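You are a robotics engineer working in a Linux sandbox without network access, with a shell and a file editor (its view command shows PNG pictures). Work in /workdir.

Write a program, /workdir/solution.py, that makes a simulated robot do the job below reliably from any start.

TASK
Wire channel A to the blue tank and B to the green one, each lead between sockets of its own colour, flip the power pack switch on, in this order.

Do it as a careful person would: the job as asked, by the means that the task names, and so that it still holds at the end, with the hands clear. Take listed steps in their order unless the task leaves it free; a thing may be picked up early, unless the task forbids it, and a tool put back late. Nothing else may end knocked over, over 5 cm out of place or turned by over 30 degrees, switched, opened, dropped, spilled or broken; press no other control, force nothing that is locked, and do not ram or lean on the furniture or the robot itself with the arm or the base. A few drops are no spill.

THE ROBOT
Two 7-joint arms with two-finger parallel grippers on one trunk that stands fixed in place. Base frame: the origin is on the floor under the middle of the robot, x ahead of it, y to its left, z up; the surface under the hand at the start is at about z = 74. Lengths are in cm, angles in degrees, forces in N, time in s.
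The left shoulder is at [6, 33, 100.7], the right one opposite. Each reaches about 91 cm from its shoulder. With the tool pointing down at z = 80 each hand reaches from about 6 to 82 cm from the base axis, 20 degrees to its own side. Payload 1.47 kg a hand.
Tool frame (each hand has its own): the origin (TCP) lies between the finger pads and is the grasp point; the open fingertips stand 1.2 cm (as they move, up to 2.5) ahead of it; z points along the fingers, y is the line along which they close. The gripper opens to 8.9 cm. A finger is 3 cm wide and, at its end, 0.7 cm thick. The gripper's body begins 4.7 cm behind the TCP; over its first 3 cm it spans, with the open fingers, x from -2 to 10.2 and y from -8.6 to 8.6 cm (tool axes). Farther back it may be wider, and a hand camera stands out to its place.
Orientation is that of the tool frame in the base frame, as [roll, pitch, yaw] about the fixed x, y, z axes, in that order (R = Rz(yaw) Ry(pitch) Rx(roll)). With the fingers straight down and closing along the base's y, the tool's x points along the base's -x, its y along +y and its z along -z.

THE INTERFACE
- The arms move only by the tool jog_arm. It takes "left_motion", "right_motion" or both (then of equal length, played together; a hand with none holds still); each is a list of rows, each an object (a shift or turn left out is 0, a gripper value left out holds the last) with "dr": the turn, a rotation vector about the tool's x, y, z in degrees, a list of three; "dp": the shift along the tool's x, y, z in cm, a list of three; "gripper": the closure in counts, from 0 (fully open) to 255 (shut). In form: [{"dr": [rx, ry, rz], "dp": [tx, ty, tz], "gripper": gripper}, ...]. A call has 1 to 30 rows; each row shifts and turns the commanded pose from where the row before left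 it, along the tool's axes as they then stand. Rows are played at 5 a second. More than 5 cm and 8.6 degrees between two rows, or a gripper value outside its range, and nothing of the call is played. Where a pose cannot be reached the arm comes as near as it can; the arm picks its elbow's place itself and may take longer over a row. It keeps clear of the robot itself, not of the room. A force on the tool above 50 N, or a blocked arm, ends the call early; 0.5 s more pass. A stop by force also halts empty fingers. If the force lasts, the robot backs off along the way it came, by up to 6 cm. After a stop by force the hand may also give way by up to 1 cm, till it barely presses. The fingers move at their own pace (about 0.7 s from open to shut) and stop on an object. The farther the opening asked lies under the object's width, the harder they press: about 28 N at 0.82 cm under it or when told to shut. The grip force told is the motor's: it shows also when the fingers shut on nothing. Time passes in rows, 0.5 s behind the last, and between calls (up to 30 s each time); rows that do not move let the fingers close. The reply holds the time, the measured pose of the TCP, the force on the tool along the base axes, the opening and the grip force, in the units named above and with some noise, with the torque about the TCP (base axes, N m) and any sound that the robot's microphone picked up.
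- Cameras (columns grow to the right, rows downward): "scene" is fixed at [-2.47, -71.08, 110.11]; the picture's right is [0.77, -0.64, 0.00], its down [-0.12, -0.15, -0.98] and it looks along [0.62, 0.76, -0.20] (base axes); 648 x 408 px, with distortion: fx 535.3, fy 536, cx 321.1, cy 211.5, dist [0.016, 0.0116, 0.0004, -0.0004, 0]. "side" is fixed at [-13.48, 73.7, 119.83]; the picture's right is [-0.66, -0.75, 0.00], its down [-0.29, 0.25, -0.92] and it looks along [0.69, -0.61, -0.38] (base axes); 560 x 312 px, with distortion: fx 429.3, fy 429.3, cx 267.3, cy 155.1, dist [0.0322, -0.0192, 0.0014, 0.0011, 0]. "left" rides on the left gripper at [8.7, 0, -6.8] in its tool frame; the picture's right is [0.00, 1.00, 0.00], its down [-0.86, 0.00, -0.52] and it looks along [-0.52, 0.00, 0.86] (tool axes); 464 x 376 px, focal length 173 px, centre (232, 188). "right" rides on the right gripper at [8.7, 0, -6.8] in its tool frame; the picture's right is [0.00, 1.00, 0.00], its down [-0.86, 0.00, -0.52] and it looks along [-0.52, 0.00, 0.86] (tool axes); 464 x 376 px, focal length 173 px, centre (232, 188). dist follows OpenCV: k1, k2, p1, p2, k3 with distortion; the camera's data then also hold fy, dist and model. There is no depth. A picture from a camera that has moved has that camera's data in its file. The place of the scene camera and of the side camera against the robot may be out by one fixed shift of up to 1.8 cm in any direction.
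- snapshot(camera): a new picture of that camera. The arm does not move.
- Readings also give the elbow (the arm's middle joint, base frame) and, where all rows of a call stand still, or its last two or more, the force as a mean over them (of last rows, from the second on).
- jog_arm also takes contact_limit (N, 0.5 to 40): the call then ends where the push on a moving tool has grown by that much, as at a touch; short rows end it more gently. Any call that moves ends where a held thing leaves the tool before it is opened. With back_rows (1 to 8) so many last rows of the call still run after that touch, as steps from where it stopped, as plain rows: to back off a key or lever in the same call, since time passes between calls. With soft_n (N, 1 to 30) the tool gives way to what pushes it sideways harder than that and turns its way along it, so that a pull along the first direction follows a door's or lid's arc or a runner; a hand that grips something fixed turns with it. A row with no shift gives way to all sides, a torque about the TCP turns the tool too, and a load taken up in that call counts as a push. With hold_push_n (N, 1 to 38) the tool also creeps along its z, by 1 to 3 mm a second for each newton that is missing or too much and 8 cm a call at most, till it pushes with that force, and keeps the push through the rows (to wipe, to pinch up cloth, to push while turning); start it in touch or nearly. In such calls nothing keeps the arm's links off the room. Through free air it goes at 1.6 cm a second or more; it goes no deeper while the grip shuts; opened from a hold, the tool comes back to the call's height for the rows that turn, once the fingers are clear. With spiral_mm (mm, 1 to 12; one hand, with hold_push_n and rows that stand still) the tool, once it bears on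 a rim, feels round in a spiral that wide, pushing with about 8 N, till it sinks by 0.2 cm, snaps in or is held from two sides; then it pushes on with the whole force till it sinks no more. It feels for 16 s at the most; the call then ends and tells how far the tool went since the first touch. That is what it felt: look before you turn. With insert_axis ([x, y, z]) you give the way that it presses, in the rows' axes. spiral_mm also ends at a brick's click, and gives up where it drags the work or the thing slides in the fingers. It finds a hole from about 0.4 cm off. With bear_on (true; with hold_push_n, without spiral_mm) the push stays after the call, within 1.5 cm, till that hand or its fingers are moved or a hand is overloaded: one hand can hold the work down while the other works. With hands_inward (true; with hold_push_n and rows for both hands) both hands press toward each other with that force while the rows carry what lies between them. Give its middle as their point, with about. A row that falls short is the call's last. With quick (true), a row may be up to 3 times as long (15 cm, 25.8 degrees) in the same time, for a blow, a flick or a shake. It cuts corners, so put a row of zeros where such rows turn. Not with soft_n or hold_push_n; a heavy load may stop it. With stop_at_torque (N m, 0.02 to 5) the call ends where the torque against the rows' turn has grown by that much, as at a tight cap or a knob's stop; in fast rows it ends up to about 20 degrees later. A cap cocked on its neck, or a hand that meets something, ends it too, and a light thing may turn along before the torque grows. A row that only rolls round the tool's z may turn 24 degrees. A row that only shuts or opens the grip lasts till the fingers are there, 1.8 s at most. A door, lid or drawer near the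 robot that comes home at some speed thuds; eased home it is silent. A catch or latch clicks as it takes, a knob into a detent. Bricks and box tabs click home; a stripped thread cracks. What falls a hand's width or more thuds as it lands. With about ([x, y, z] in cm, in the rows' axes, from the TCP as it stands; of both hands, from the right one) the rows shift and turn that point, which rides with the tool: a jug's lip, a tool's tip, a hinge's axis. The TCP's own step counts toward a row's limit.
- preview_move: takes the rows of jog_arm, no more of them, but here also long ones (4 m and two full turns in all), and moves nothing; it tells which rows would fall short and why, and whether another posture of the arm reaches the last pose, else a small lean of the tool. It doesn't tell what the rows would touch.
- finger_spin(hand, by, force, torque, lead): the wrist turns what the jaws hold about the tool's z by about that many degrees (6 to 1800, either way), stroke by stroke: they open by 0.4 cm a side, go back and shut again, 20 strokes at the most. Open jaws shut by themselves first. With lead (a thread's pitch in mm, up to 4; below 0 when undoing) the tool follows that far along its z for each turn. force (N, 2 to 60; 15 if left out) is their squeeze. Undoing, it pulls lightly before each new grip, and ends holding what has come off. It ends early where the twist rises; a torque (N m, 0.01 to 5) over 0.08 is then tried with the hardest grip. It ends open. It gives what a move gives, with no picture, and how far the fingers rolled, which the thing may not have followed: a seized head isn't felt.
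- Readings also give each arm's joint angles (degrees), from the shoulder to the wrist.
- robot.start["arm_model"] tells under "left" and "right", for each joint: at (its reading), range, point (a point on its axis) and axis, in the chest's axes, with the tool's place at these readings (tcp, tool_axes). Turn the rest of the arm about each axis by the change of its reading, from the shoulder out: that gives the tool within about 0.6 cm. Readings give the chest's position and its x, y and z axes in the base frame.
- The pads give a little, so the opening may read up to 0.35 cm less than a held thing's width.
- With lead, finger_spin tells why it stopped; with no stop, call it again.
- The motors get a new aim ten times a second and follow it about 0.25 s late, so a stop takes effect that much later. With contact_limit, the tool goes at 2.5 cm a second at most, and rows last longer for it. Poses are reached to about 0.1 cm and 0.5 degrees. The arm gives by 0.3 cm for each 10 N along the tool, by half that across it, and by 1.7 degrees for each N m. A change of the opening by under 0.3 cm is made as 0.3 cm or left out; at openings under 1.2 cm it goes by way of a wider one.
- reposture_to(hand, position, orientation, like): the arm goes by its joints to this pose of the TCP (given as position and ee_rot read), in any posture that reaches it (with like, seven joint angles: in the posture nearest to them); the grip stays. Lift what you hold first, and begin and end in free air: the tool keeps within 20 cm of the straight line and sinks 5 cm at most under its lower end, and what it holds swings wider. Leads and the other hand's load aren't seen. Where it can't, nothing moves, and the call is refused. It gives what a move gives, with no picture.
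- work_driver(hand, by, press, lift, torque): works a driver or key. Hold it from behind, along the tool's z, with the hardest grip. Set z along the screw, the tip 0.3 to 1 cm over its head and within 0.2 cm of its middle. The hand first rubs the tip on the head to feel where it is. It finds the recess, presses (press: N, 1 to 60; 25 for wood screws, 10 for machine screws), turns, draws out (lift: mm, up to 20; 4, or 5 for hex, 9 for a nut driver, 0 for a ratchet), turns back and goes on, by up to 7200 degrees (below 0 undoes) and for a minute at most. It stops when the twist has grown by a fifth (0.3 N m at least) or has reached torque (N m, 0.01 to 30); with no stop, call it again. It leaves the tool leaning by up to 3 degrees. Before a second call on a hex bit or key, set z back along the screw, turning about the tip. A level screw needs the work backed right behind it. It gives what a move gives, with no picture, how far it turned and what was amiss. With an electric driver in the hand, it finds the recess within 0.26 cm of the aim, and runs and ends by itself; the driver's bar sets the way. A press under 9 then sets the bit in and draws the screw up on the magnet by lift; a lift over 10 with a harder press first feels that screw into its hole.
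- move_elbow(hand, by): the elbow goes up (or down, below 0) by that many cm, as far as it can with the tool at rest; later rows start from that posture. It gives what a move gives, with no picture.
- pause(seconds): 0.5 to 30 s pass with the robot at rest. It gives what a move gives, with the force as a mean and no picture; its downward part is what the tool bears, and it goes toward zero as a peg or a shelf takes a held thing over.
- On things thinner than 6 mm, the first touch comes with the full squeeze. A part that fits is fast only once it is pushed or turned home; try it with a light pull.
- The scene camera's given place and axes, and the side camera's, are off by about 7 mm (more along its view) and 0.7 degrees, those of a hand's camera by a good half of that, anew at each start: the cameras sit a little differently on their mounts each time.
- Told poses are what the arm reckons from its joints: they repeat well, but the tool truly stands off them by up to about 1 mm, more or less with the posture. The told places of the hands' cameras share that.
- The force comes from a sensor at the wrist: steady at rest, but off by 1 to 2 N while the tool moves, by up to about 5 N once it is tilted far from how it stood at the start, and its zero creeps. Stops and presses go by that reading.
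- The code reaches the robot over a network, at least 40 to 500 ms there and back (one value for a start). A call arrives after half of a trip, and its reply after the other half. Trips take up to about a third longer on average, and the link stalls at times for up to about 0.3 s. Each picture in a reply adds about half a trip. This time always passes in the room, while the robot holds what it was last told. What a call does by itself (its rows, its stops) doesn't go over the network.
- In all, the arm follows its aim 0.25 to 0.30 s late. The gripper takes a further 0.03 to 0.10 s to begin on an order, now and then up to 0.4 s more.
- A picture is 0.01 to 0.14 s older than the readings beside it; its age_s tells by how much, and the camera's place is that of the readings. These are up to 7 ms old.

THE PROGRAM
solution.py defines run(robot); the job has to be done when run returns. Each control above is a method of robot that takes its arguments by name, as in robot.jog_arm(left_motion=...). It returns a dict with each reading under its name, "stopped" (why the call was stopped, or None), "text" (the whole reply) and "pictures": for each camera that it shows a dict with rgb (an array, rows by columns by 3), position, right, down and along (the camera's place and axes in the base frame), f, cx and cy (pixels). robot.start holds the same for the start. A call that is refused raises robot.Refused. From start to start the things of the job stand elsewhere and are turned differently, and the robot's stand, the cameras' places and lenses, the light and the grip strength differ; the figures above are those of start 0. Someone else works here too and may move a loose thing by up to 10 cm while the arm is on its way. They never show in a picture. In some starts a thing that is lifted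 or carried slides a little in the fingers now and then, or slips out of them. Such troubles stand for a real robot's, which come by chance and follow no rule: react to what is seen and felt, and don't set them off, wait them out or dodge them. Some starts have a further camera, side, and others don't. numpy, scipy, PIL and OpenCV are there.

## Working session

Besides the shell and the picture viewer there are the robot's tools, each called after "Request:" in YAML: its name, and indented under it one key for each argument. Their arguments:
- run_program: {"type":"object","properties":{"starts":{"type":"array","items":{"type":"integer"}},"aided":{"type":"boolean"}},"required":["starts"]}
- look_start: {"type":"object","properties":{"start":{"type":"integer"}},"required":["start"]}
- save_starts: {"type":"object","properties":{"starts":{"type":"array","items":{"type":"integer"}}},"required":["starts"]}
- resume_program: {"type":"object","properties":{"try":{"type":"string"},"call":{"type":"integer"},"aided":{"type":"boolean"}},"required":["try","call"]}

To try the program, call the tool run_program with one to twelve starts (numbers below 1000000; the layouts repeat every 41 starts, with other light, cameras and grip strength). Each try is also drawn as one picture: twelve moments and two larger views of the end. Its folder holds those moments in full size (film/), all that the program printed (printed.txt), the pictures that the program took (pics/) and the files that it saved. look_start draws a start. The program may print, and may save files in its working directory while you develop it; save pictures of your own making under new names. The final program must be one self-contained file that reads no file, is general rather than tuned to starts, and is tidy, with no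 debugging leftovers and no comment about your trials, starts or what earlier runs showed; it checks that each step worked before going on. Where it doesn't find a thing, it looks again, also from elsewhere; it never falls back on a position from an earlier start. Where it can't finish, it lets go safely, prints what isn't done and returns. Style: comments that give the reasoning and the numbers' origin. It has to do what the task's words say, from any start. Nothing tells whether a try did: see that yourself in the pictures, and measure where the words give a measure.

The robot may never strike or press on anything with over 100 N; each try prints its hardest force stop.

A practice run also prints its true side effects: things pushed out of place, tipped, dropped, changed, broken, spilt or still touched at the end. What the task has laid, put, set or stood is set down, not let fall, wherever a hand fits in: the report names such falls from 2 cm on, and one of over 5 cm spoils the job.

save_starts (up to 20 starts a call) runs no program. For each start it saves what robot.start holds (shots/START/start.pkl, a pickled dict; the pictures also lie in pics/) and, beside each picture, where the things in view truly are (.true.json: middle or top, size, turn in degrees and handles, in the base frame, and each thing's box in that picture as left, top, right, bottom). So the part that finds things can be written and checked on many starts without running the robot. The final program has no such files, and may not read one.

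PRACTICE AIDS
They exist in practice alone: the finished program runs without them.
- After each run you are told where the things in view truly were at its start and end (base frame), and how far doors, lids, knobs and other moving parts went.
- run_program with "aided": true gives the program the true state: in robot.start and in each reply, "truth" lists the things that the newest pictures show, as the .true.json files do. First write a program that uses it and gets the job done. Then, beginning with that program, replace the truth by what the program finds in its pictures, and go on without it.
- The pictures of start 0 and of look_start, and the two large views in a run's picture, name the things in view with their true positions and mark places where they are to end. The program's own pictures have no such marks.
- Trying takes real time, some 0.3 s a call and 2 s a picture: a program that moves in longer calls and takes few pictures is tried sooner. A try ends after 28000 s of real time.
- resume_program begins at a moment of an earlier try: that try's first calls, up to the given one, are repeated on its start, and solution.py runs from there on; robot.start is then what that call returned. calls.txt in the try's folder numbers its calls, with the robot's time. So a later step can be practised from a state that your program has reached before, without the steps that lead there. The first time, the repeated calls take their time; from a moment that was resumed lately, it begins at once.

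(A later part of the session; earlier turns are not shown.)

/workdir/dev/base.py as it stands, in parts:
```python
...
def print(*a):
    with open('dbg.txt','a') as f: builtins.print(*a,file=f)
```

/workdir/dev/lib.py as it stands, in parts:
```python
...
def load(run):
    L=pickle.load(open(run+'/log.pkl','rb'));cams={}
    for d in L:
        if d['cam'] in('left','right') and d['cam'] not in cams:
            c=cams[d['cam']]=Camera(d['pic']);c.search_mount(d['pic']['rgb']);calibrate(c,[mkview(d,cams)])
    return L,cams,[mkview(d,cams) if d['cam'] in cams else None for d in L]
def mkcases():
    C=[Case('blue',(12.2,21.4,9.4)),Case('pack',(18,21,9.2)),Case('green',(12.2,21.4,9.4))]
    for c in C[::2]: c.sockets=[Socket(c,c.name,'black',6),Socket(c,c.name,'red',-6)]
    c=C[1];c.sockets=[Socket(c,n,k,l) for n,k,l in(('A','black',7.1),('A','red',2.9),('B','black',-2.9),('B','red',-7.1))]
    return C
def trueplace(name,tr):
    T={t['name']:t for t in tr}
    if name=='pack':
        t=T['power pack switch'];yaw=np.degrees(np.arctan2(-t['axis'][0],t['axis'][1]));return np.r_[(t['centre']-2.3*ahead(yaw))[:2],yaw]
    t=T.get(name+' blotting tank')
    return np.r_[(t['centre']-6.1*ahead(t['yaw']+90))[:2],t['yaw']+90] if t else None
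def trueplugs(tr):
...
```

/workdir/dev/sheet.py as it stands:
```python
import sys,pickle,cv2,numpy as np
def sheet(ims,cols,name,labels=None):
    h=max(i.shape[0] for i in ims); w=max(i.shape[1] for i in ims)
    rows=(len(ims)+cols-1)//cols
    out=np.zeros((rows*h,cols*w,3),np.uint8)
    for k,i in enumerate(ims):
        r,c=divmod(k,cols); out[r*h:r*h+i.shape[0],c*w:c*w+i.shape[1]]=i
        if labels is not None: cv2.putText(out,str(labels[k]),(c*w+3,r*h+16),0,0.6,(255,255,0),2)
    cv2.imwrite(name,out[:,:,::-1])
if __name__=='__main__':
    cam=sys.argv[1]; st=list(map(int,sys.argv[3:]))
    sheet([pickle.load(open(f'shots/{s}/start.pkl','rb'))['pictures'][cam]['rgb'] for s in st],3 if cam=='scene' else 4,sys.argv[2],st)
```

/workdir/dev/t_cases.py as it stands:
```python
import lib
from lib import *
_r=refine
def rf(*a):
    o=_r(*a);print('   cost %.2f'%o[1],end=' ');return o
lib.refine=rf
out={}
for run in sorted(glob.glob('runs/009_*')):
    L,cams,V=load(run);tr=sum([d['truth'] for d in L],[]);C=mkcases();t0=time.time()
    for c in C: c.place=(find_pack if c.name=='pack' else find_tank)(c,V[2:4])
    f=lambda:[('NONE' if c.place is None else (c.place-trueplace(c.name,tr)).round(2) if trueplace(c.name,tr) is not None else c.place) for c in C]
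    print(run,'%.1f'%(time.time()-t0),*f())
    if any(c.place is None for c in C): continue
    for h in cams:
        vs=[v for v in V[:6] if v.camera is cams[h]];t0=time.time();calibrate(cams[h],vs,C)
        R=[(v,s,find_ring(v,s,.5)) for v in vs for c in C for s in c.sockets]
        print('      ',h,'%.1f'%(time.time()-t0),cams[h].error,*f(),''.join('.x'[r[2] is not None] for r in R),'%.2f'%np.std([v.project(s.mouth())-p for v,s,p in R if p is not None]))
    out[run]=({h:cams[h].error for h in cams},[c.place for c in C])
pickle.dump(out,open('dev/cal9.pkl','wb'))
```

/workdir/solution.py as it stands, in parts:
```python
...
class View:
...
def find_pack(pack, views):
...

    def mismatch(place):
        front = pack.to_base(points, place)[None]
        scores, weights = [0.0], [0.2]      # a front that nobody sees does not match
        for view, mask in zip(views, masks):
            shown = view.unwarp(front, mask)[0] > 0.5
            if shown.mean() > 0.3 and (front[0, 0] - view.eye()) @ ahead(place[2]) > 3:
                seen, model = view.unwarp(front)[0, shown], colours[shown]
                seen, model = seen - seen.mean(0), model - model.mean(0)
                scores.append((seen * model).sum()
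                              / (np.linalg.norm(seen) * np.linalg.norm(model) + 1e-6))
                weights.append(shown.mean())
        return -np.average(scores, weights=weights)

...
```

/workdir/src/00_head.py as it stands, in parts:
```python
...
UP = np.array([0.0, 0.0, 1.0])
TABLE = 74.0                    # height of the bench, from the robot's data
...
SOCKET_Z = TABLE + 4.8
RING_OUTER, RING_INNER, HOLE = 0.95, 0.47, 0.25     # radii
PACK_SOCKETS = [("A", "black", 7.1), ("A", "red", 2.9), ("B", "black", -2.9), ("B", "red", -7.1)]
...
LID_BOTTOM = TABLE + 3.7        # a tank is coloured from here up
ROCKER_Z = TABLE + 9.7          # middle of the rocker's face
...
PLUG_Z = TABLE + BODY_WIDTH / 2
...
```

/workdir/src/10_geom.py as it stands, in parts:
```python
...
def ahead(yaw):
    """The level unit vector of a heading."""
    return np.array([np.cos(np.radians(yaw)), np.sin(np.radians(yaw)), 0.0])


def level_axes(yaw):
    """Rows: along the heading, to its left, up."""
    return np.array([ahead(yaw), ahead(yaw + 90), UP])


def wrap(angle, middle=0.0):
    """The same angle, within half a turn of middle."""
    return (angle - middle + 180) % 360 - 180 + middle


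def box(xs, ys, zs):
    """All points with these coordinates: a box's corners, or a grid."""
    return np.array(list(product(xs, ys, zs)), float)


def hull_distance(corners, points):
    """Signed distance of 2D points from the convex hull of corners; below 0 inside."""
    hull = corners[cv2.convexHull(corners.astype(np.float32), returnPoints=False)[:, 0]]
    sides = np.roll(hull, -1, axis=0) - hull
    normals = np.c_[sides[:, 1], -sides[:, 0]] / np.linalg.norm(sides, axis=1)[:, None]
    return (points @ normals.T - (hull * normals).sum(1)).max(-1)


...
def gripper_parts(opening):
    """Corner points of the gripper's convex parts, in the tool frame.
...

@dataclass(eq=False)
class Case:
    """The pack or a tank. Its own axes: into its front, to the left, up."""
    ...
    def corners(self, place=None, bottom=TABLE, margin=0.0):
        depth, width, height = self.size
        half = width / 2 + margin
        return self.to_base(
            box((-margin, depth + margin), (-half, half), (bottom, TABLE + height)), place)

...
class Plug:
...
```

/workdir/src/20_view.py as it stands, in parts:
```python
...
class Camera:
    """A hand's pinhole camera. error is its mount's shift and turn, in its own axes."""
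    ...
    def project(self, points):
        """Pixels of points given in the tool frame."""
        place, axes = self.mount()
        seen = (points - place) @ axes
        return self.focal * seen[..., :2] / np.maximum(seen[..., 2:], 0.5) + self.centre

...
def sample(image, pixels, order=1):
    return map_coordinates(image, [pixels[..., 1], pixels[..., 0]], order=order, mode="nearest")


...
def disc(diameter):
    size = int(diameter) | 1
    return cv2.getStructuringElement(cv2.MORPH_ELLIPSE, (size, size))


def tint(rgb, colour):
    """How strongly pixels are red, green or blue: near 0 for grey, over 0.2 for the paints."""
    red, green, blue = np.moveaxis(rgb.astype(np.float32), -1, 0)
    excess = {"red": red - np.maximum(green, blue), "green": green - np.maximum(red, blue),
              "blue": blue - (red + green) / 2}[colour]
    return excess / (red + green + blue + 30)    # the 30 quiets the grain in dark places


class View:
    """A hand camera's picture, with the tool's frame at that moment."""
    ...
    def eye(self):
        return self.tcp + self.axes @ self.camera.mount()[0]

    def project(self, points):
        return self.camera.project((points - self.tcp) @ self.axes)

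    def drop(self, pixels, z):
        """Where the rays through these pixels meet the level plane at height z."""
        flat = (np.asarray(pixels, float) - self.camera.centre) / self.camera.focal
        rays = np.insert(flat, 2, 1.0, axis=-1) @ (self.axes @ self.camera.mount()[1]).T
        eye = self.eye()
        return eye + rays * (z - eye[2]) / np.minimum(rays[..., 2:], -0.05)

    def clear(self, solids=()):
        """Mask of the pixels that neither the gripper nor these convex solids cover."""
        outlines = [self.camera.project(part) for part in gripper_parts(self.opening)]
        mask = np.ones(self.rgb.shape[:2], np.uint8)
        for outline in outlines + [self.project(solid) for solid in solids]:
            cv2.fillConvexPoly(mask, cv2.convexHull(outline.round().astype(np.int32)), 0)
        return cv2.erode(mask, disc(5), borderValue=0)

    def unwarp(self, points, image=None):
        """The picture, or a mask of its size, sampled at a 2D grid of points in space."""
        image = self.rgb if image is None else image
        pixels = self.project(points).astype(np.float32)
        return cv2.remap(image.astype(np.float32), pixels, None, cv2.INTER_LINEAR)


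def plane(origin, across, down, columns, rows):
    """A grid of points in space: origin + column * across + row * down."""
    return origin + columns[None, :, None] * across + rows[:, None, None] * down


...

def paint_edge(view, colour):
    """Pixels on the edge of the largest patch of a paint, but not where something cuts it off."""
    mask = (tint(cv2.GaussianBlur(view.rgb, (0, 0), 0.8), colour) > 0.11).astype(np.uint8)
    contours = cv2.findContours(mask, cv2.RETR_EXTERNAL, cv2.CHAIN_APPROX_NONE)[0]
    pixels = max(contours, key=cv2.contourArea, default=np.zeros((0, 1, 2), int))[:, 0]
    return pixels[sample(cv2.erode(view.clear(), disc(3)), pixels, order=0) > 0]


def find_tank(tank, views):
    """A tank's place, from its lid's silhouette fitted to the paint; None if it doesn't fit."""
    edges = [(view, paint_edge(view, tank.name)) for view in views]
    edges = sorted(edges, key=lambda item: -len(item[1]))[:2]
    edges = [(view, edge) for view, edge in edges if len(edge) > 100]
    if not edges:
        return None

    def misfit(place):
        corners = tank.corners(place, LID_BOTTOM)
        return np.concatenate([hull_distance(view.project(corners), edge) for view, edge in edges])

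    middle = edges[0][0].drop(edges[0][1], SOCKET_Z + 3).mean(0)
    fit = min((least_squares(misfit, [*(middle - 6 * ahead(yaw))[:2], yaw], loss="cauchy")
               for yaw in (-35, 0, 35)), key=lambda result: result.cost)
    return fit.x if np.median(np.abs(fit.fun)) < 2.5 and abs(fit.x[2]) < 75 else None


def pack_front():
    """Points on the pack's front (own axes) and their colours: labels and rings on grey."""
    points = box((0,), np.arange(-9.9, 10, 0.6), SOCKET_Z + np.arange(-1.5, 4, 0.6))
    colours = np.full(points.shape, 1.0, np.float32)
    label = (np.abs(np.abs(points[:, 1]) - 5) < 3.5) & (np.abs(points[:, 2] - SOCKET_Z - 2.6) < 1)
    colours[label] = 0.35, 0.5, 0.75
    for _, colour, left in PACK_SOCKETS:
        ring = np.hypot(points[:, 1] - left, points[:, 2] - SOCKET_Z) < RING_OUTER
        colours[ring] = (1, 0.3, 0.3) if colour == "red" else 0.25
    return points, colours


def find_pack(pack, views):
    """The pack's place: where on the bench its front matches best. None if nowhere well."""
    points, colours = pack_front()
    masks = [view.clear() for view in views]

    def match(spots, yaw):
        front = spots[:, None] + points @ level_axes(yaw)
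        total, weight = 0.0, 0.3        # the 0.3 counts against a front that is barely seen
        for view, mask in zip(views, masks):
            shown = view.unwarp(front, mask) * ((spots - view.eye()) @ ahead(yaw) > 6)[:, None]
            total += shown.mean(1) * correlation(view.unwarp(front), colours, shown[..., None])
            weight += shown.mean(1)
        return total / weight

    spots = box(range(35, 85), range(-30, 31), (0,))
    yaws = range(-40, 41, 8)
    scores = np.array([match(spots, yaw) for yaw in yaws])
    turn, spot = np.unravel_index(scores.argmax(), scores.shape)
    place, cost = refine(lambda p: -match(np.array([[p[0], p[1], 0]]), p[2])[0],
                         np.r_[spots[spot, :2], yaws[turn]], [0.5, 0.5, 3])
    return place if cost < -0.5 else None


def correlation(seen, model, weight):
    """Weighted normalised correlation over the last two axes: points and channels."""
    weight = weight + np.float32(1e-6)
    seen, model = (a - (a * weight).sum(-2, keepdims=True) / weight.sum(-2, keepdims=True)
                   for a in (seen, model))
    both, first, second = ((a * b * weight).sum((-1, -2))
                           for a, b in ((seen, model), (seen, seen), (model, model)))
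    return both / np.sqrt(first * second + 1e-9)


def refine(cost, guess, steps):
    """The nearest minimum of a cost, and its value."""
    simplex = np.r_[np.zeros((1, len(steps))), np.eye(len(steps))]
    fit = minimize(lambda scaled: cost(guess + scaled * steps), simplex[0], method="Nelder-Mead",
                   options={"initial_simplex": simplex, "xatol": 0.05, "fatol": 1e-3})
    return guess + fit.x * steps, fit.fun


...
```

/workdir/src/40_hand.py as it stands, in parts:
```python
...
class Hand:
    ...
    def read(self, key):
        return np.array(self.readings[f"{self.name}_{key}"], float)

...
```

View /workdir/view/a.png

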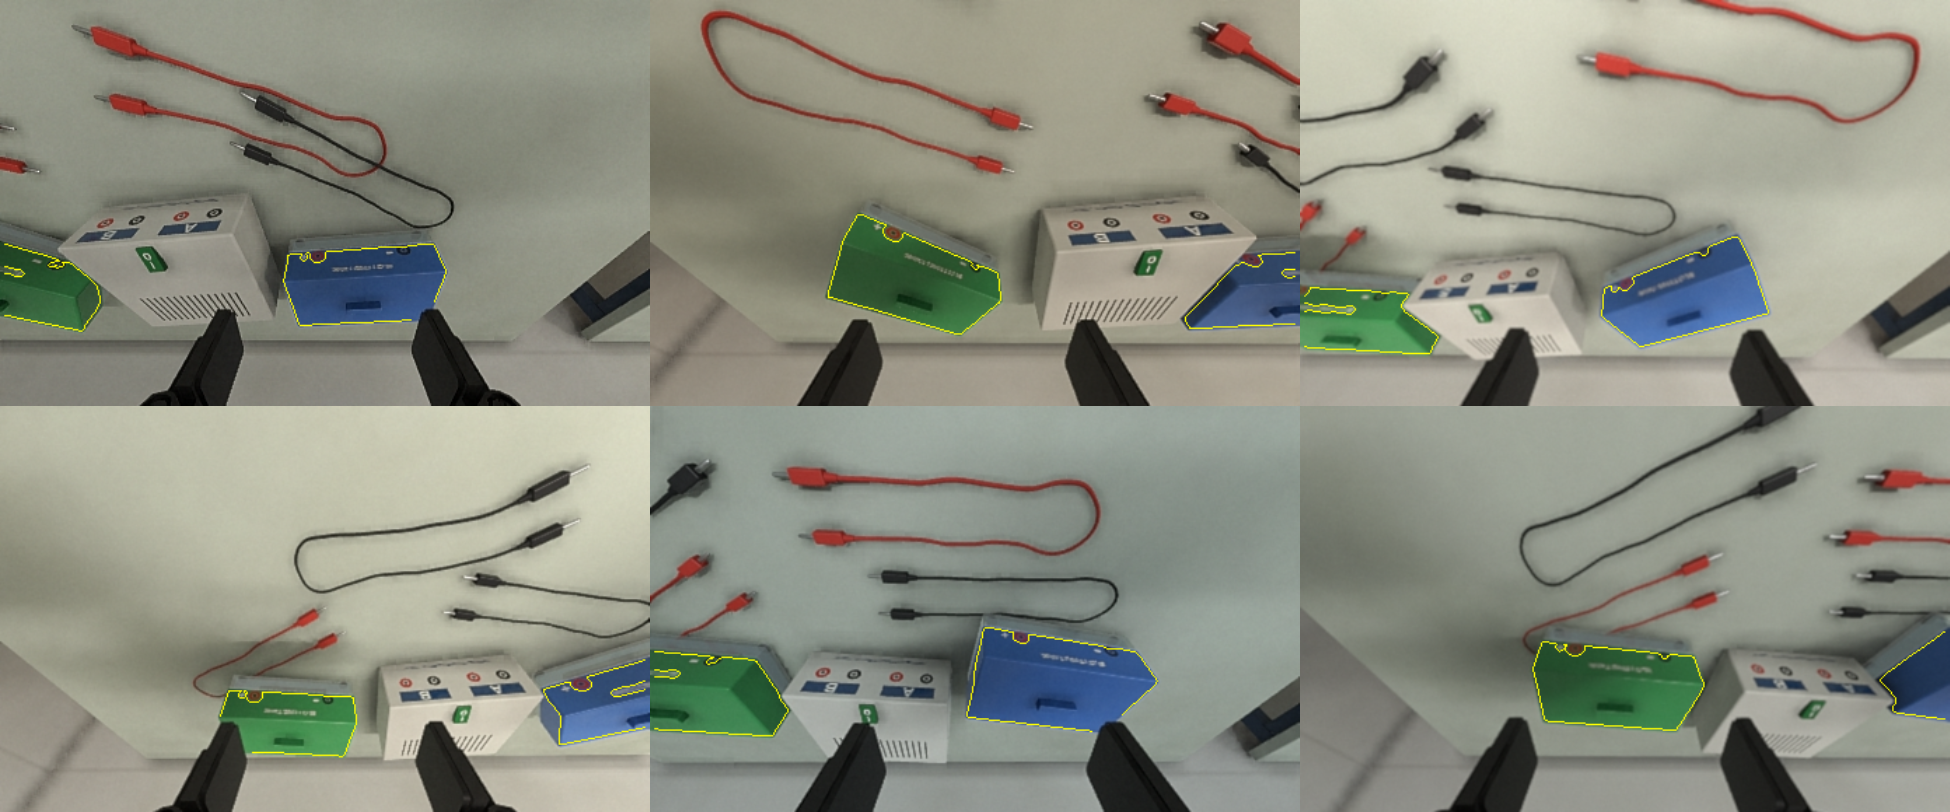

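```bash
cd /workdir && python - <<'EOF'
s=open('src/20_view.py').read()
a=s.index('def paint_edge');b=s.index('def pack_front')
new='''def paint_edge(view, colour):
    """Pixels on the edge of the largest patch of a paint, but not where something cuts it off."""
    mask = (tint(cv2.GaussianBlur(view.rgb, (0, 0), 0.8), colour) > 0.11).astype(np.uint8)
    mask = cv2.morphologyEx(cv2.morphologyEx(mask, cv2.MORPH_CLOSE, disc(7)),    # cables, letters
                            cv2.MORPH_OPEN, disc(7))
    contours = cv2.findContours(mask, cv2.RETR_EXTERNAL, cv2.CHAIN_APPROX_NONE)[0]
    pixels = max(contours, key=cv2.contourArea, default=np.zeros((0, 1, 2), int))[:, 0]
    return pixels[sample(cv2.erode(view.clear(), disc(3)), pixels, order=0) > 0]


def find_tank(tank, views):
    """A tank's place, from its lid's silhouette fitted to the paint; None if it doesn't fit."""
    view, edge = max(((view, paint_edge(view, tank.name)) for view in views),
                     key=lambda item: len(item[1]))
    outline = view.drop(edge, TABLE + tank.size[2])[:, :2]
    if len(edge) < 100 or cv2.contourArea(outline.astype(np.float32)) < 200:    # a lid has 260 cm2
        return None

    def misfit(place):
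        return hull_distance(view.project(tank.corners(place, LID_BOTTOM)), edge)

    limits = np.array([np.inf, np.inf, 80])     # the sockets face the robot
    fit = min((least_squares(misfit, [*outline.mean(0) - 5 * ahead(yaw)[:2], yaw],
                             bounds=(-limits, limits), loss="cauchy") for yaw in (-40, 0, 40)),
              key=lambda result: result.cost)
    return fit.x if np.median(np.abs(fit.fun)) < 2.5 else None


'''
s=s[:a]+new+s[b:]
a=s.index('    spots = box(range(35');b=s.index('def correlation')
s=s[:a]+'''    def mismatch(place):
        return -match(np.array([[place[0], place[1], 0]]), place[2])[0]

    spots = box(range(38, 82), range(-26, 27), (0,))
    guesses = [np.r_[spots[match(spots, yaw).argmax(), :2], yaw] for yaw in range(-36, 37, 6)]
    place, cost = min((refine(mismatch, guess, [0.5, 0.5, 3]) for guess in guesses),
                      key=lambda result: result[1])
    return place if cost < -0.5 else None


'''+s[b:]
a=s.index('def pack_front');b=s.index('def find_pack')
s=s[:a]+'''def pack_front():
    """Points on the pack (own axes) and their colours: labels, rings and rocker on grey."""
    front = box((0,), np.arange(-9.9, 10, 0.6), SOCKET_Z + np.arange(-1.5, 4, 0.6))
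    top = box(np.arange(1, 4, 0.6), np.arange(-3, 3.1, 0.6), (ROCKER_Z,))
    points = np.r_[front, top]
    left, above = points[:, 1], points[:, 2] - SOCKET_Z
    colours = np.full(points.shape, 1.0, np.float32)
    colours[(np.abs(np.abs(left) - 5) < 3.5) & (np.abs(above - 2.6) < 1)] = 0.35, 0.5, 0.75
    colours[(points[:, 0] > 0) & (np.abs(left) < 1)] = 0.3, 0.8, 0.4
    for _, colour, middle in PACK_SOCKETS:
        ring = np.hypot(left - middle, above) < RING_OUTER
        colours[ring] = (1, 0.45, 0.45) if colour == "red" else 0.4
    return points, colours


'''+s[b:]
open('src/20_view.py','w').write(s)
t=open('dev/t_cases.py').read().replace("print('   cost %.2f'%o[1],end=' ')","print('%.0f'%(-100*o[1]),end=' ')")
open('dev/t_cases.py','w').write(t)
EOF
python dev/t_cases.py
```

```text
24 24 22 24 27 36 68 68 68 46 22 29 29 runs/009_start1 5.9 [0.27 0.23 0.24] [-0.02 -0.09 -0.01] [ 0.35 -0.03 -0.34]
       left 0.5 [-0.21 -0.22 -0.97 -0.46  0.22 -0.05] [-0.02 -0.03 -0.3 ] [-0.07  0.04  0.15] [ 0.05 -0.07 -0.13] x.xxx.x.xxxxxxx..xxxx... 0.16
       right 0.5 [-0.06 -0.41  0.01 -0.19  0.39 -0.18] [-0.    0.   -0.68] [-0.09 -0.03  0.19] [-0.01 -0.05 -0.06] x.xxxxx..xxxxxxx...xxxxx 0.23
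21 19 24 24 25 64 64 64 64 25 21 23 22 runs/009_start12 5.9 [ 0.56 -0.03  0.82] [ 0.11 -0.02  0.09] [ 0.86 -1.02  0.87]
       left 0.5 [ 0.46  0.39 -0.94 -0.1  -0.13  0.48] [ 0.12  0.1  -0.01] [ 0.06 -0.06 -0.13] [ 0.71 -0.26  0.95] ..xx.xx.xxxxxx..xx...... 0.38
       right 0.5 [ 0.13  0.02 -0.68 -0.12 -0.1  -0.32] [ 0.07 -0.07 -0.09] [-0.05 -0.13  0.27] [ 0.08 -0.2  -0.03] ..........xxxxx...xxxx.x 0.30
26 26 27 43 43 66 66 43 21 28 27 29 28 runs/009_start13 6.0 [ 0.23 -0.19  0.17] [ 0.01 -0.12  0.48] [0.59 0.08 0.48]
       left 0.6 [ 0.09  0.16  0.06  0.05 -0.01  0.12] [-0.07  0.11 -0.39] [-0.1   0.15  0.05] [ 0.1  -0.04  0.44] x.xxx...xxxxxxxxx.xx.... 0.24
       right 0.5 [ 0.15  0.33 -0.06 -0.22  0.13 -0.19] [-0.01  0.17 -1.45] [-0.16  0.11  0.35] [0.06 0.04 0.67] x..xxxx..xxxxxxx.....xx. 0.37
21 25 24 22 63 63 63 63 20 22 30 25 26 runs/009_start14 5.7 [ 0.27  0.36 -0.12] [-0.2  -0.04 -0.45] [0.37 0.11 0.04]
       left 0.5 [-0.49  0.06  1.05  0.47 -0.06  0.21] [ 0.03  0.03 -0.  ] [-0.03 -0.02 -0.45] [ 0.14 -0.13  0.22] x..xx.x.x.xxxxx.xxxxx... 0.19
       right 0.4 [-0.13 -0.1   0.02 -0.41 -0.36 -0.1 ] [ 0.03  0.03 -0.  ] [-0.25 -0.07 -0.22] [-0.04  0.07  0.12] ..........xxxxxx......x. 0.11
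17 23 21 25 25 26 67 67 67 67 24 18 18 runs/009_start2 7.9 [ 0.06 -0.65  0.97] [-0.08 -0.08  0.78] [ 0.3   0.13 -0.1 ]
       left 0.7 [ 0.02 -0.11  0.24 -0.03 -0.49 -0.08] [0.07 0.   0.96] [ 0.01 -0.1   0.07] [ 0.1  -0.21  0.02] x.x.x.x.x.xxxxx.x.xxxx.. 0.17
       right 0.7 [ 0.09 -0.14 -0.55  0.18 -0.19 -0.05] [0.12 0.01 0.9 ] [-0.1  -0.11 -0.01] [-0.05 -0.03 -0.09] x..xxxx...xxxxxx......xx 0.16
24 25 65 65 65 65 37 37 21 21 22 22 24 runs/009_start5 6.9 [ 0.32 -0.06 -0.3 ] [-0.05 -0.16  0.3 ] NONE
22 23 35 35 35 65 65 65 65 33 28 25 25 runs/009_start6 6.1 [0.46 0.31 0.28] [-0.16  0.05  0.55] [ 0.22  0.53 -0.19]
       left 0.5 [ 0.09  0.01  0.16 -0.28  0.03  0.2 ] [ 0.04 -0.08  0.3 ] [-0.1  -0.   -0.44] [ 0.02 -0.05 -0.56] x.xxx.x.xxxxxxxxx.xxx... 0.20
       right 0.5 [-0.01  0.27 -0.1  -0.37 -0.42 -0.08] [ 0.   -0.04  0.33] [-0.11  0.03 -0.35] [ 0.03  0.01 -0.21] x..xxxx...xxxxxx......xx 0.21
24 25 25 22 68 34 68 68 68 68 27 26 25 runs/009_start9 5.9 [ 0.46 -0.03  0.21] [-0.19 -0.07 -0.23] [ 0.41 -0.3   0.59]
       left 0.4 [-0.35 -0.57  0.45  0.43 -0.56 -0.3 ] [ 0.05 -0.02 -0.24] [-0.06 -0.07 -0.21] [ 0.01 -0.19  0.96] ......x.x.xxxxx.xxxx.... 0.15
       right 0.4 [-0.34 -0.45 -0.97 -0.19  0.07  0.18] [ 0.06  0.14 -0.29] [0.01 0.09 0.05] [0.09 0.02 0.27] x.x.xxx..xxxxxxx....xxx. 0.10
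```

```bash
cd /workdir && sed -i 's/astype(np.float32)) < 200:    # a lid/astype(np.float32)) < 150:    # a lid/' src/20_view.py && cat > src/30_plugs.py <<'EOF'
# ---------------------------------------------------------------- finding the plugs

class TopView:
    """A picture redrawn as seen from straight above, true to scale at one height.

    paint holds, for each colour of lead, how surely a cell shows it (0 to 1).
    """
    CELL = 0.125

    def __init__(self, view, middle, reach, solids=()):
        self.eye = view.eye()
        line = np.arange(-reach, reach, self.CELL)
        self.points = plane(middle, ahead(0), ahead(90), line, line)
        # Seen flatter than 30 degrees, a plug's height smears its outline too much.
        sight = self.points - self.eye
        steep = -sight[..., 2] > 0.5 * np.linalg.norm(sight, axis=-1)
        self.shown = (steep & (view.unwarp(self.points, view.clear()) > 0.99)).astype(np.uint8)
        for solid in solids:
            cv2.fillConvexPoly(self.shown, cv2.convexHull(self.cells(self.shadow(solid))), 0)
        rgb = view.unwarp(self.points)
        light = cv2.GaussianBlur(rgb.max(2), (0, 0), 0.7)
        # The bench's own brightness near each cell: the opening removes the pins' glints.
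        bench = cv2.morphologyEx(light * self.shown, cv2.MORPH_OPEN, disc(0.8 / self.CELL))
        bench = cv2.dilate(bench, np.ones((round(3 / self.CELL),) * 2)) + 1
        red = np.clip(tint(cv2.GaussianBlur(rgb, (0, 0), 0.7), "red") / 0.2 - 0.3, 0, 1)
        # Shadows keep over half of the bench's brightness, black plastic about a quarter.
        black = np.clip((0.7 - light / bench) / 0.35, 0, 1) * np.clip(1 - 3 * red, 0, 1)
        self.paint = {"red": red * self.shown, "black": black * self.shown}

    def shadow(self, points):
        """Where points in space appear in this plane."""
        sight = points - self.eye
        depth = self.points[0, 0, 2] - self.eye[2]
        return (self.eye + sight * depth / np.minimum(sight[..., 2:], -0.3))[..., :2]

    def cells(self, points):
        """Column and row of points in this plane."""
        return ((points[..., :2] - self.points[0, 0, :2]) / self.CELL).round().astype(np.int32)

    def matcher(self, colour, near):
        """A function that tells how well a plug at (x, y, yaw) matches what is seen near here."""
        window = np.linalg.norm(self.points[..., :2] - near[:2], axis=-1) < 4.2
        points, shown = self.points[window][:, :2], self.shown[window]
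        seen = self.paint[colour][window]

        def match(place):
            centre = [place[0], place[1], self.points[0, 0, 2]]
            body, tail, pin = (hull_distance(self.shadow(centre + part @ level_axes(place[2])),
                                             points) for part in PLUG_PARTS)
            away = np.minimum(body, tail)
            around = np.clip((0.8 - np.minimum(away, pin)) / 0.2, 0, 1)
            model = np.clip(0.5 - away / 0.25, 0, 1)
            agreement = correlation(seen[:, None], model[:, None], (around * shown)[:, None])
            return agreement * min(1.0, 1.2 * (around * shown).sum() / (around.sum() + 1))

        return match

    def plugs(self, colour):
        """The plugs of a colour that lie in this plane, best first."""
        thick = cv2.morphologyEx(self.paint[colour], cv2.MORPH_OPEN, disc(0.85 / self.CELL))
        thick = cv2.GaussianBlur(thick, (0, 0), 0.7 / self.CELL)
        peaks = (thick == cv2.dilate(thick, disc(1.6 / self.CELL))) & (thick > 0.25) & (thick < 0.97)
        found = []
        for seed in self.points[peaks][np.argsort(-thick[peaks])][:16]:
            match = self.matcher(colour, seed)
            yaw = max(range(0, 360, 20), key=lambda yaw: match([*seed[:2], yaw]))
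            place, cost = min((refine(lambda place: -match(place), np.r_[seed[:2], yaw + flip],
                                      [0.3, 0.3, 8]) for flip in (0, 180)), key=lambda fit: fit[1])
            found.append(Plug(colour, np.r_[place[:2], seed[2]], wrap(place[2]), -cost))
        plugs = []
        for plug in sorted(found, key=lambda plug: -plug.score):
            if plug.score > 0.5 and all(np.linalg.norm(plug.centre - p.centre) > 1.1 for p in plugs):
                plugs.append(plug)
        return plugs


EOF
python - <<'EOF'
s=open('/workdir/src/10_geom.py').read()
s=s.replace('''@dataclass(eq=False)
class Case:''','''# A plug's convex parts in its own axes: body, boot with the cable's stiff end, pin.
PLUG_PARTS = [box((-1.5, 1.5), (-0.6, 0.6), (-0.6, 0.6)),
              np.r_[box((-1.5,), (-0.36, 0.36), (-0.2, 0.2)), box((-3.2,), (-0.15, 0.15), (-0.2, 0))],
              box((1.5, 3.2), (-0.2, 0.2), (-0.2, 0.2))]


@dataclass(eq=False)
class Case:''')
open('/workdir/src/10_geom.py','w').write(s)
s=open('/workdir/src/20_view.py').read()
a=s.index('    def clear(self');b=s.index('    def unwarp')
s=s[:a]+'''    def clear(self):
        """Mask of the pixels that the gripper does not cover."""
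        mask = np.ones(self.rgb.shape[:2], np.uint8)
        for part in gripper_parts(self.opening):
            outline = self.camera.project(part).round().astype(np.int32)
            cv2.fillConvexPoly(mask, cv2.convexHull(outline), 0)
        return cv2.erode(mask, disc(5), borderValue=0)

'''+s[b:]
open('/workdir/src/20_view.py','w').write(s)
EOF
cat > dev/t_plugs.py <<'EOF'
from lib import *
ims=[];good=[];bad=[];miss=[]
for run in sorted(glob.glob('runs/009_*')):
    L,cams,V=load(run);tr=sum([d['truth'] for d in L],[]);C=mkcases()
    for c in C:c.place=trueplace(c.name,tr)
    TP=trueplugs(L[-1]['truth'])
    for i,v in enumerate(V[:8]):
        t0=time.time();T=TopView(v,np.r_[v.eye()[:2],PLUG_Z],40,[c.corners(margin=.3) for c in C if c.place is not None]);P=T.plugs('red')+T.plugs('black');dt=time.time()-t0
        hit=set()
        for p in P:
            q=min((q for q in TP if q.colour==p.colour),key=lambda q:np.linalg.norm(q.centre-p.centre));e=level_axes(q.yaw)@(p.centre-q.centre)
            if np.linalg.norm(e)<1.5: good.append([i,p.score,e[0],e[1],wrap(p.yaw-q.yaw),dt]);hit.add(q)
            else: bad.append((run[-7:],i,p.colour,p.centre[:2].round(0),round(p.score,2)))
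            if np.linalg.norm(e)<1.5 and (abs(wrap(p.yaw-q.yaw))>15 or p.score<.75):print(run,i,p.colour,p.centre,'%.2f'%p.score,e,wrap(p.yaw-q.yaw))
        for q in TP:
            c=T.cells(q.centre)
            if q not in hit and (c>16).all() and (c<620).all() and T.shown[c[1]-16:c[1]+16,c[0]-16:c[0]+16].all():miss.append((run[-7:],i,q.colour,q.centre))
        if run.endswith(('start2','start5')) and i in(2,4,6):
            im=np.dstack([T.paint['red']*255,T.paint['black']*255,T.shown*60]).astype(np.uint8)
            for p in P: cv2.line(im,T.cells(p.centre),T.cells(p.centre+4*ahead(p.yaw)),(255,255,255))
            ims.append(im)
g=np.array(good)
for k in range(0,8,2):
    m=g[(g[:,0]//2==k//2)];print(k,len(m));print(np.percentile(m[:,1:],[2,50,98],axis=0))
print(len(bad),sorted(bad,key=lambda b:-b[-1])[:14]);print(miss);sheet(ims,3,'view/a.png')
EOF
python dev/t_plugs.py
```

```text
runs/009_start1 2 red [ 51.56 -18.4   74.6 ] 0.82 [-0.23 -0.14  0.  ] 17.988956980741875
runs/009_start12 1 black [47.78  2.04 74.6 ] 0.74 [-0.13  0.47  0.  ] -4.467224290963486
runs/009_start12 1 black [52.62  0.88 74.6 ] 0.74 [-0.28  0.47  0.  ] -3.180319222964158
runs/009_start13 2 black [39.44 -4.53 74.6 ] 0.57 [ 0.68 -0.4   0.  ] 2.455431012020739
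runs/009_start13 3 black [39.74 -5.56 74.6 ] 0.73 [-0.3  -0.85  0.  ] -173.97936464619707
runs/009_start13 5 black [58.06  4.8  74.6 ] 0.69 [1.4  0.37 0.  ] -14.906537448186185
runs/009_start14 3 black [39.53 -9.08 74.6 ] 0.64 [-1.07 -0.27  0.  ] -8.20572642310907
runs/009_start2 4 red [42.55  3.49 74.6 ] 0.74 [-0.3  -0.13  0.  ] 0.22426466484643015
runs/009_start5 3 red [44.42 12.11 74.6 ] 0.56 [-0.37  0.16  0.  ] 2.5360218929116627
runs/009_start5 7 black [51.9  24.18 74.6 ] 0.85 [0.97 0.91 0.  ] -64.4310824003376
runs/009_start9 0 black [52.14 -0.43 74.6 ] 0.74 [ 0.19 -0.09  0.  ] 2.1845593344350505
runs/009_start9 0 black [57.08 -1.2  74.6 ] 0.72 [ 0.16 -0.05  0.  ] 2.967731505388258
runs/009_start9 6 red [ 61.39 -19.13  74.6 ] 0.52 [ 0.72 -0.11  0.  ] 5.316293907370607
0 118
[[ 0.74 -0.74 -0.52 -3.1   1.46]
 [ 0.88 -0.13  0.01 -0.09  2.66]
 [ 0.97  0.14  0.49  4.18  3.57]]
2 92
[[ 0.63 -0.63 -0.35 -4.95  0.69]
 [ 0.91 -0.11 -0.01 -0.22  0.94]
 [ 0.95  0.47  0.24  3.89  1.25]]
4 63
[[ 0.74 -0.53 -0.37 -4.56  1.7 ]
 [ 0.92 -0.11 -0.02  0.    2.5 ]
 [ 0.97  0.32  0.34  2.59  3.93]]
6 120
[[ 0.85 -0.41 -0.24 -2.54  1.75]
 [ 0.9  -0.1  -0.   -0.1   2.67]
 [ 0.96  0.37  0.3   3.32  4.07]]
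482 [('start13', 0, 'black', array([ 17., -18.]), np.float64(0.96)), ('_start2', 0, 'black', array([ 17., -10.]), np.float64(0.92)), ('start13', 0, 'black', array([31., 40.]), np.float64(0.91)), ('_start6', 1, 'black', array([ 36., -25.]), np.float64(0.89)), ('_start6', 1, 'black', array([36., 27.]), np.float64(0.89)), ('_start6', 6, 'black', array([36., -5.]), np.float64(0.89)), ('start13', 0, 'black', array([31., 51.]), np.float64(0.88)), ('_start6', 0, 'black', array([ 36., -14.]), np.float64(0.88)), ('_start9', 0, 'black', array([ 16., -20.]), np.float64(0.88)), ('start12', 1, 'black', array([32., 12.]), np.float64(0.87)), ('start14', 0, 'black', array([ 17., -22.]), np.float64(0.87)), ('_start5', 0, 'black', array([19., 17.]), np.float64(0.87)), ('_start6', 0, 'black', array([36., -6.]), np.float64(0.87)), ('_start1', 6, 'black', array([ 18., -21.]), np.float64(0.86))]
[('start14', 1, 'black', array([38.85, -8.22, 74.6 ])), ('start14', 1, 'black', array([43.45, -6.22, 74.6 ])), ('_start2', 0, 'black', array([39.89, 18.88, 74.6 ])), ('_start2', 0, 'black', array([43.89, 21.88, 74.6 ])), ('_start2', 0, 'black', array([28.95, -3.05, 74.61])), ('_start2', 1, 'black', array([28.95, -3.05, 74.61])), ('_start2', 1, 'black', array([33.52, -3.34, 74.61])), ('_start2', 7, 'black', array([33.52, -3.34, 74.61]))]
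```

View /workdir/view/a.png

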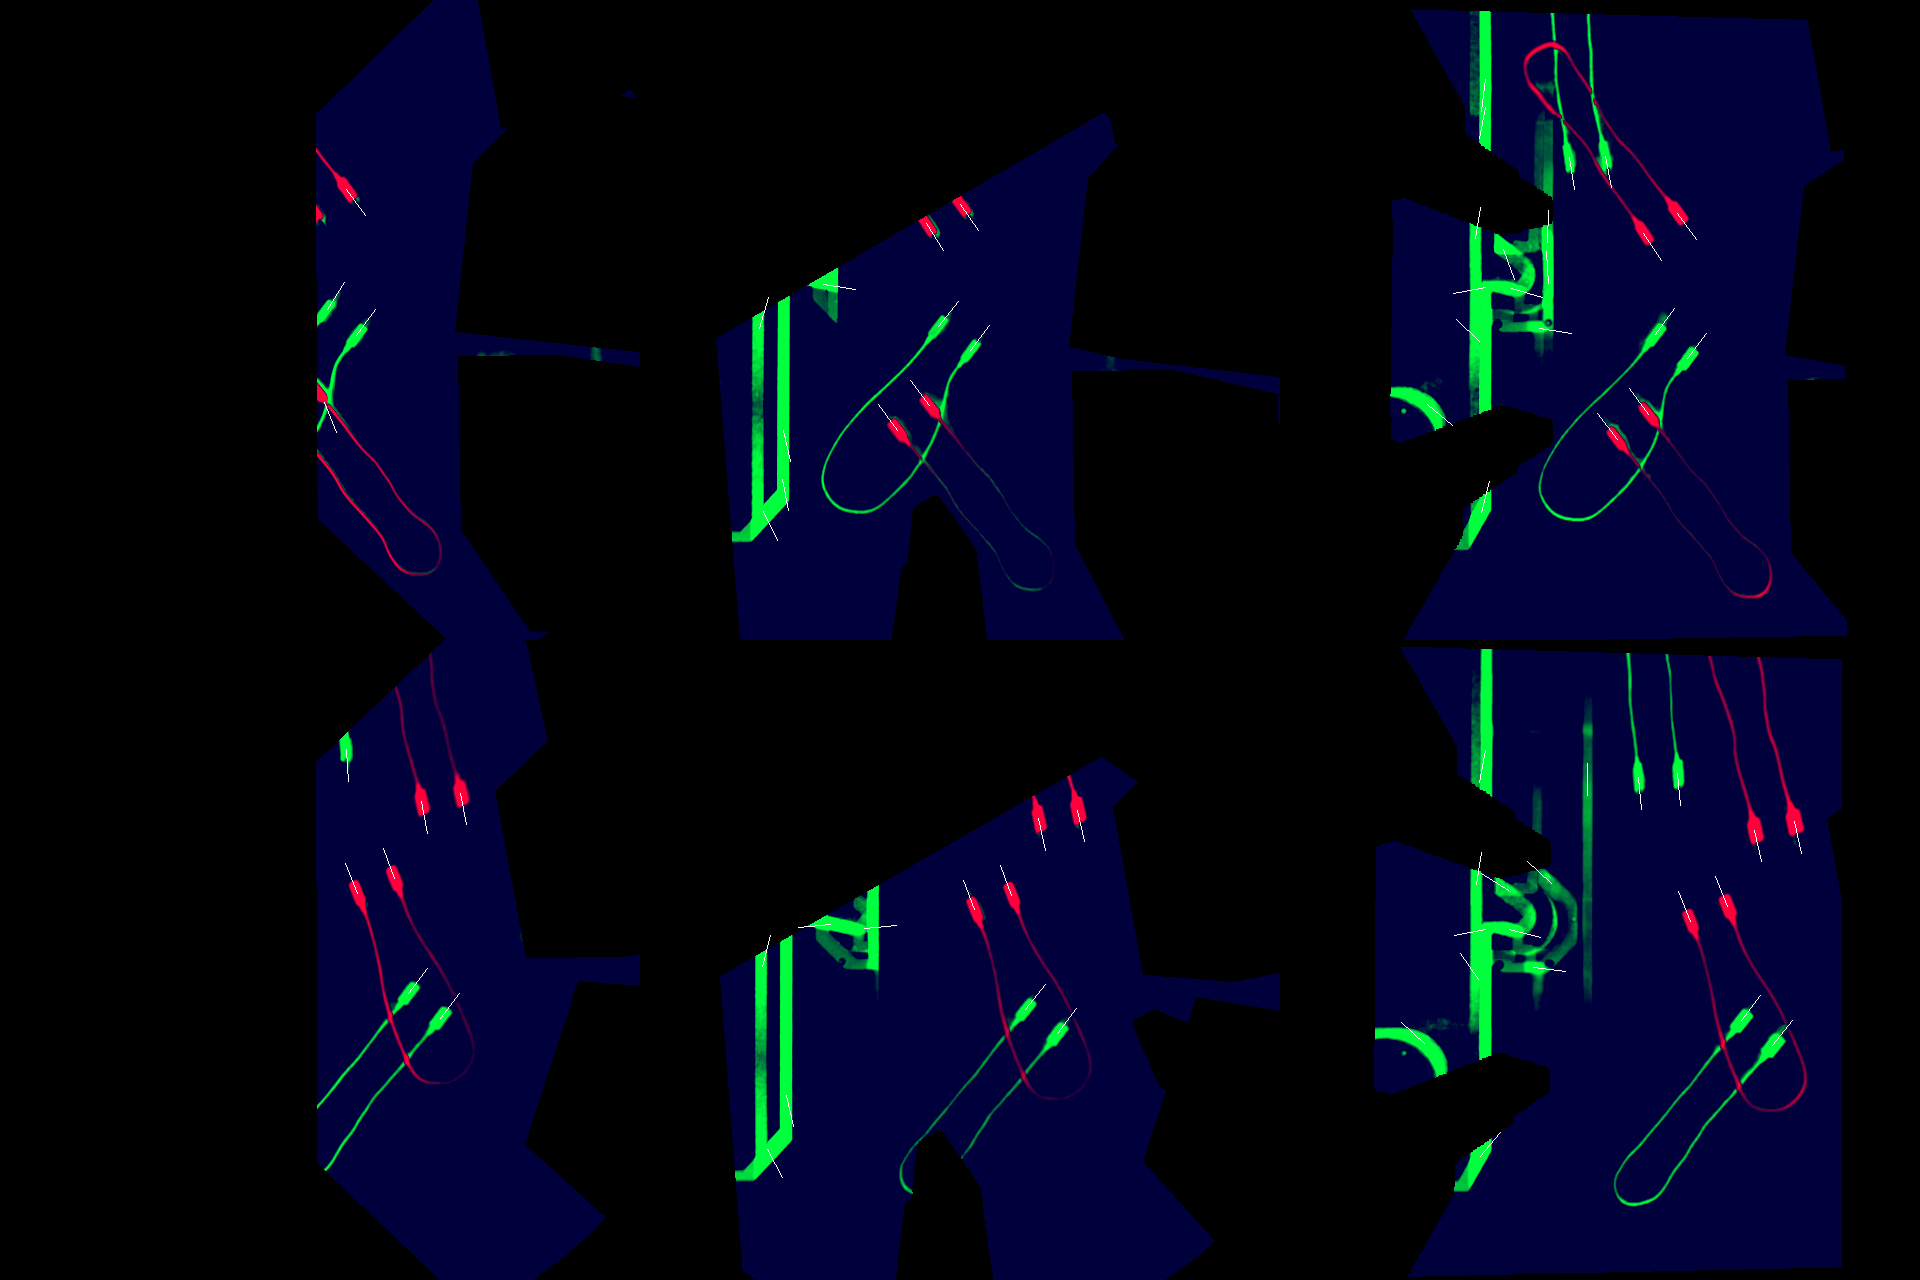

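```bash
cd /workdir && cat > dev/t.py <<'EOF'
from lib import *
def find_edge(views):
    xs,ys=np.arange(10,60,0.5),np.arange(-30,31,1.0)
    best=[]
    out=[]
    for yaw in range(-12,13,2):
        grid=plane(TABLE*UP,ahead(0),ahead(90+yaw),xs,ys)
        tone=np.concatenate([np.log(v.unwarp(grid)+10) for v in views])
        tone=np.dstack([tone.mean(2)/8,tone[...,0]-tone[...,1]])
        st=np.median(np.linalg.norm(tone[:,2:]-tone[:,:-2],axis=2),axis=0)
        out.append(st)
    out=np.array(out);m=out.max(0)
    return [(xs[i+1],2*out[:,i].argmax()-12,round(m[i],3)) for i in range(1,len(m)-1) if m[i]==m[max(0,i-5):i+6].max() and m[i]>0.03],np.median(m)
for s in range(20):
    st=pickle.load(open(f'shots/{s}/start.pkl','rb'));tr=[t for f in glob.glob(f'shots/{s}/pics/*.true.json') for t in json.load(open(f))['things']]
    V=[View(Camera(st['pictures'][h]),st['pictures'][h]['rgb'],np.array(st[h+'_position']),Rotation.from_euler('xyz',st[h+'_ee_rot'],degrees=True).as_matrix(),8.88) for h in('left','right')]
    e,m=find_edge(V);print(s,[tuple(round(float(a),3) for a in b) for b in e],'%.3f'%m,trueplace('pack',tr),'%.1f'%min(p.centre[0] for p in trueplugs(tr)))
EOF
python dev/t.py
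```

```text
0 [(18.5, 0.0, 0.146), (27.5, 0.0, 0.109), (42.0, 12.0, 0.03), (52.0, -10.0, 0.096)] 0.012 [60.91  5.45  6.34] 32.7
1 [(13.0, 0.0, 0.101), (17.5, 0.0, 0.095), (27.5, 0.0, 0.105), (41.5, -12.0, 0.048), (46.0, -2.0, 0.06)] 0.014 [56.21 -0.45  6.34] 32.3
2 [(14.5, 0.0, 0.098), (18.0, 0.0, 0.137), (27.5, 2.0, 0.079)] 0.013 [58.01 10.65  6.34] 28.9
3 [(15.0, 0.0, 0.235), (21.5, 0.0, 0.124), (38.5, -8.0, 0.045)] 0.014 [50.72 -0.08 -8.05] 26.1
4 [(15.0, 0.0, 0.144), (27.0, 0.0, 0.107), (44.0, -12.0, 0.034)] 0.011 [56.87  4.53 14.45] 31.9
5 [(27.5, 0.0, 0.132), (32.5, 0.0, 0.067), (44.5, -8.0, 0.037), (51.5, -10.0, 0.109)] 0.009 [ 64.14   9.22 -10.41] 37.6
6 [(18.0, 0.0, 0.137), (36.5, 0.0, 0.107), (56.0, 12.0, 0.042)] 0.010 [66.1  10.49  2.86] 40.2
7 [(12.5, 0.0, 0.269), (17.5, 0.0, 0.095), (27.0, 0.0, 0.115), (47.5, -2.0, 0.069), (52.0, -12.0, 0.083)] 0.014 [56.5  -5.75  1.15] 32.4
8 [(14.5, 0.0, 0.118), (18.0, 0.0, 0.089), (36.5, 0.0, 0.087), (53.0, 2.0, 0.031)] 0.016 [64.32 -0.38  6.91] 39.8
9 [(32.5, 0.0, 0.096)] 0.009 [65.82 -0.78  6.91] 37.3
10 [(16.5, 0.0, 0.162), (31.5, 0.0, 0.102), (45.0, 12.0, 0.057)] 0.014 [60.52 -5.72  8.05] 35.8
11 [(17.0, 0.0, 0.146), (21.5, 0.0, 0.121), (31.5, 6.0, 0.034)] 0.012 [55.82  5.52  6.91] 25.6
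12 [(15.5, 0.0, 0.135), (32.5, 0.0, 0.098), (44.5, -12.0, 0.052)] 0.010 [ 61.81 -10.01   5.14] 36.9
13 [(17.0, 0.0, 0.183), (31.5, 0.0, 0.107)] 0.012 [65.41  4.78 -4.57] 36.9
14 [(16.0, 0.0, 0.137), (31.5, 0.0, 0.096), (44.5, 2.0, 0.042), (48.5, -2.0, 0.035)] 0.013 [64.91  5.61 -5.14] 38.8
15 [(14.0, 0.0, 0.215), (18.0, 0.0, 0.127), (22.0, 0.0, 0.123), (54.0, -2.0, 0.078), (57.0, 6.0, 0.074)] 0.015 [49.8   0.57 -1.72] 27.9
16 [(17.0, 0.0, 0.172), (26.5, 0.0, 0.105), (41.5, -8.0, 0.165)] 0.020 [55.3  -4.52  0.57] 35.2
17 [(17.5, 0.0, 0.124), (22.0, 0.0, 0.118), (30.0, 10.0, 0.11), (34.5, 8.0, 0.075)] 0.014 [56.73  0.06  8.62] 28.6
18 [(11.5, 0.0, 0.095), (17.5, 0.0, 0.067), (32.0, 0.0, 0.102), (54.5, -2.0, 0.068)] 0.011 [64.   -0.71 -2.29] 38.9
19 [(18.0, 0.0, 0.092), (32.5, 0.0, 0.094), (36.5, 4.0, 0.076), (41.0, 2.0, 0.107), (54.0, -12.0, 0.035)] 0.016 [67.6  -0.33 -1.72] 34.9
```

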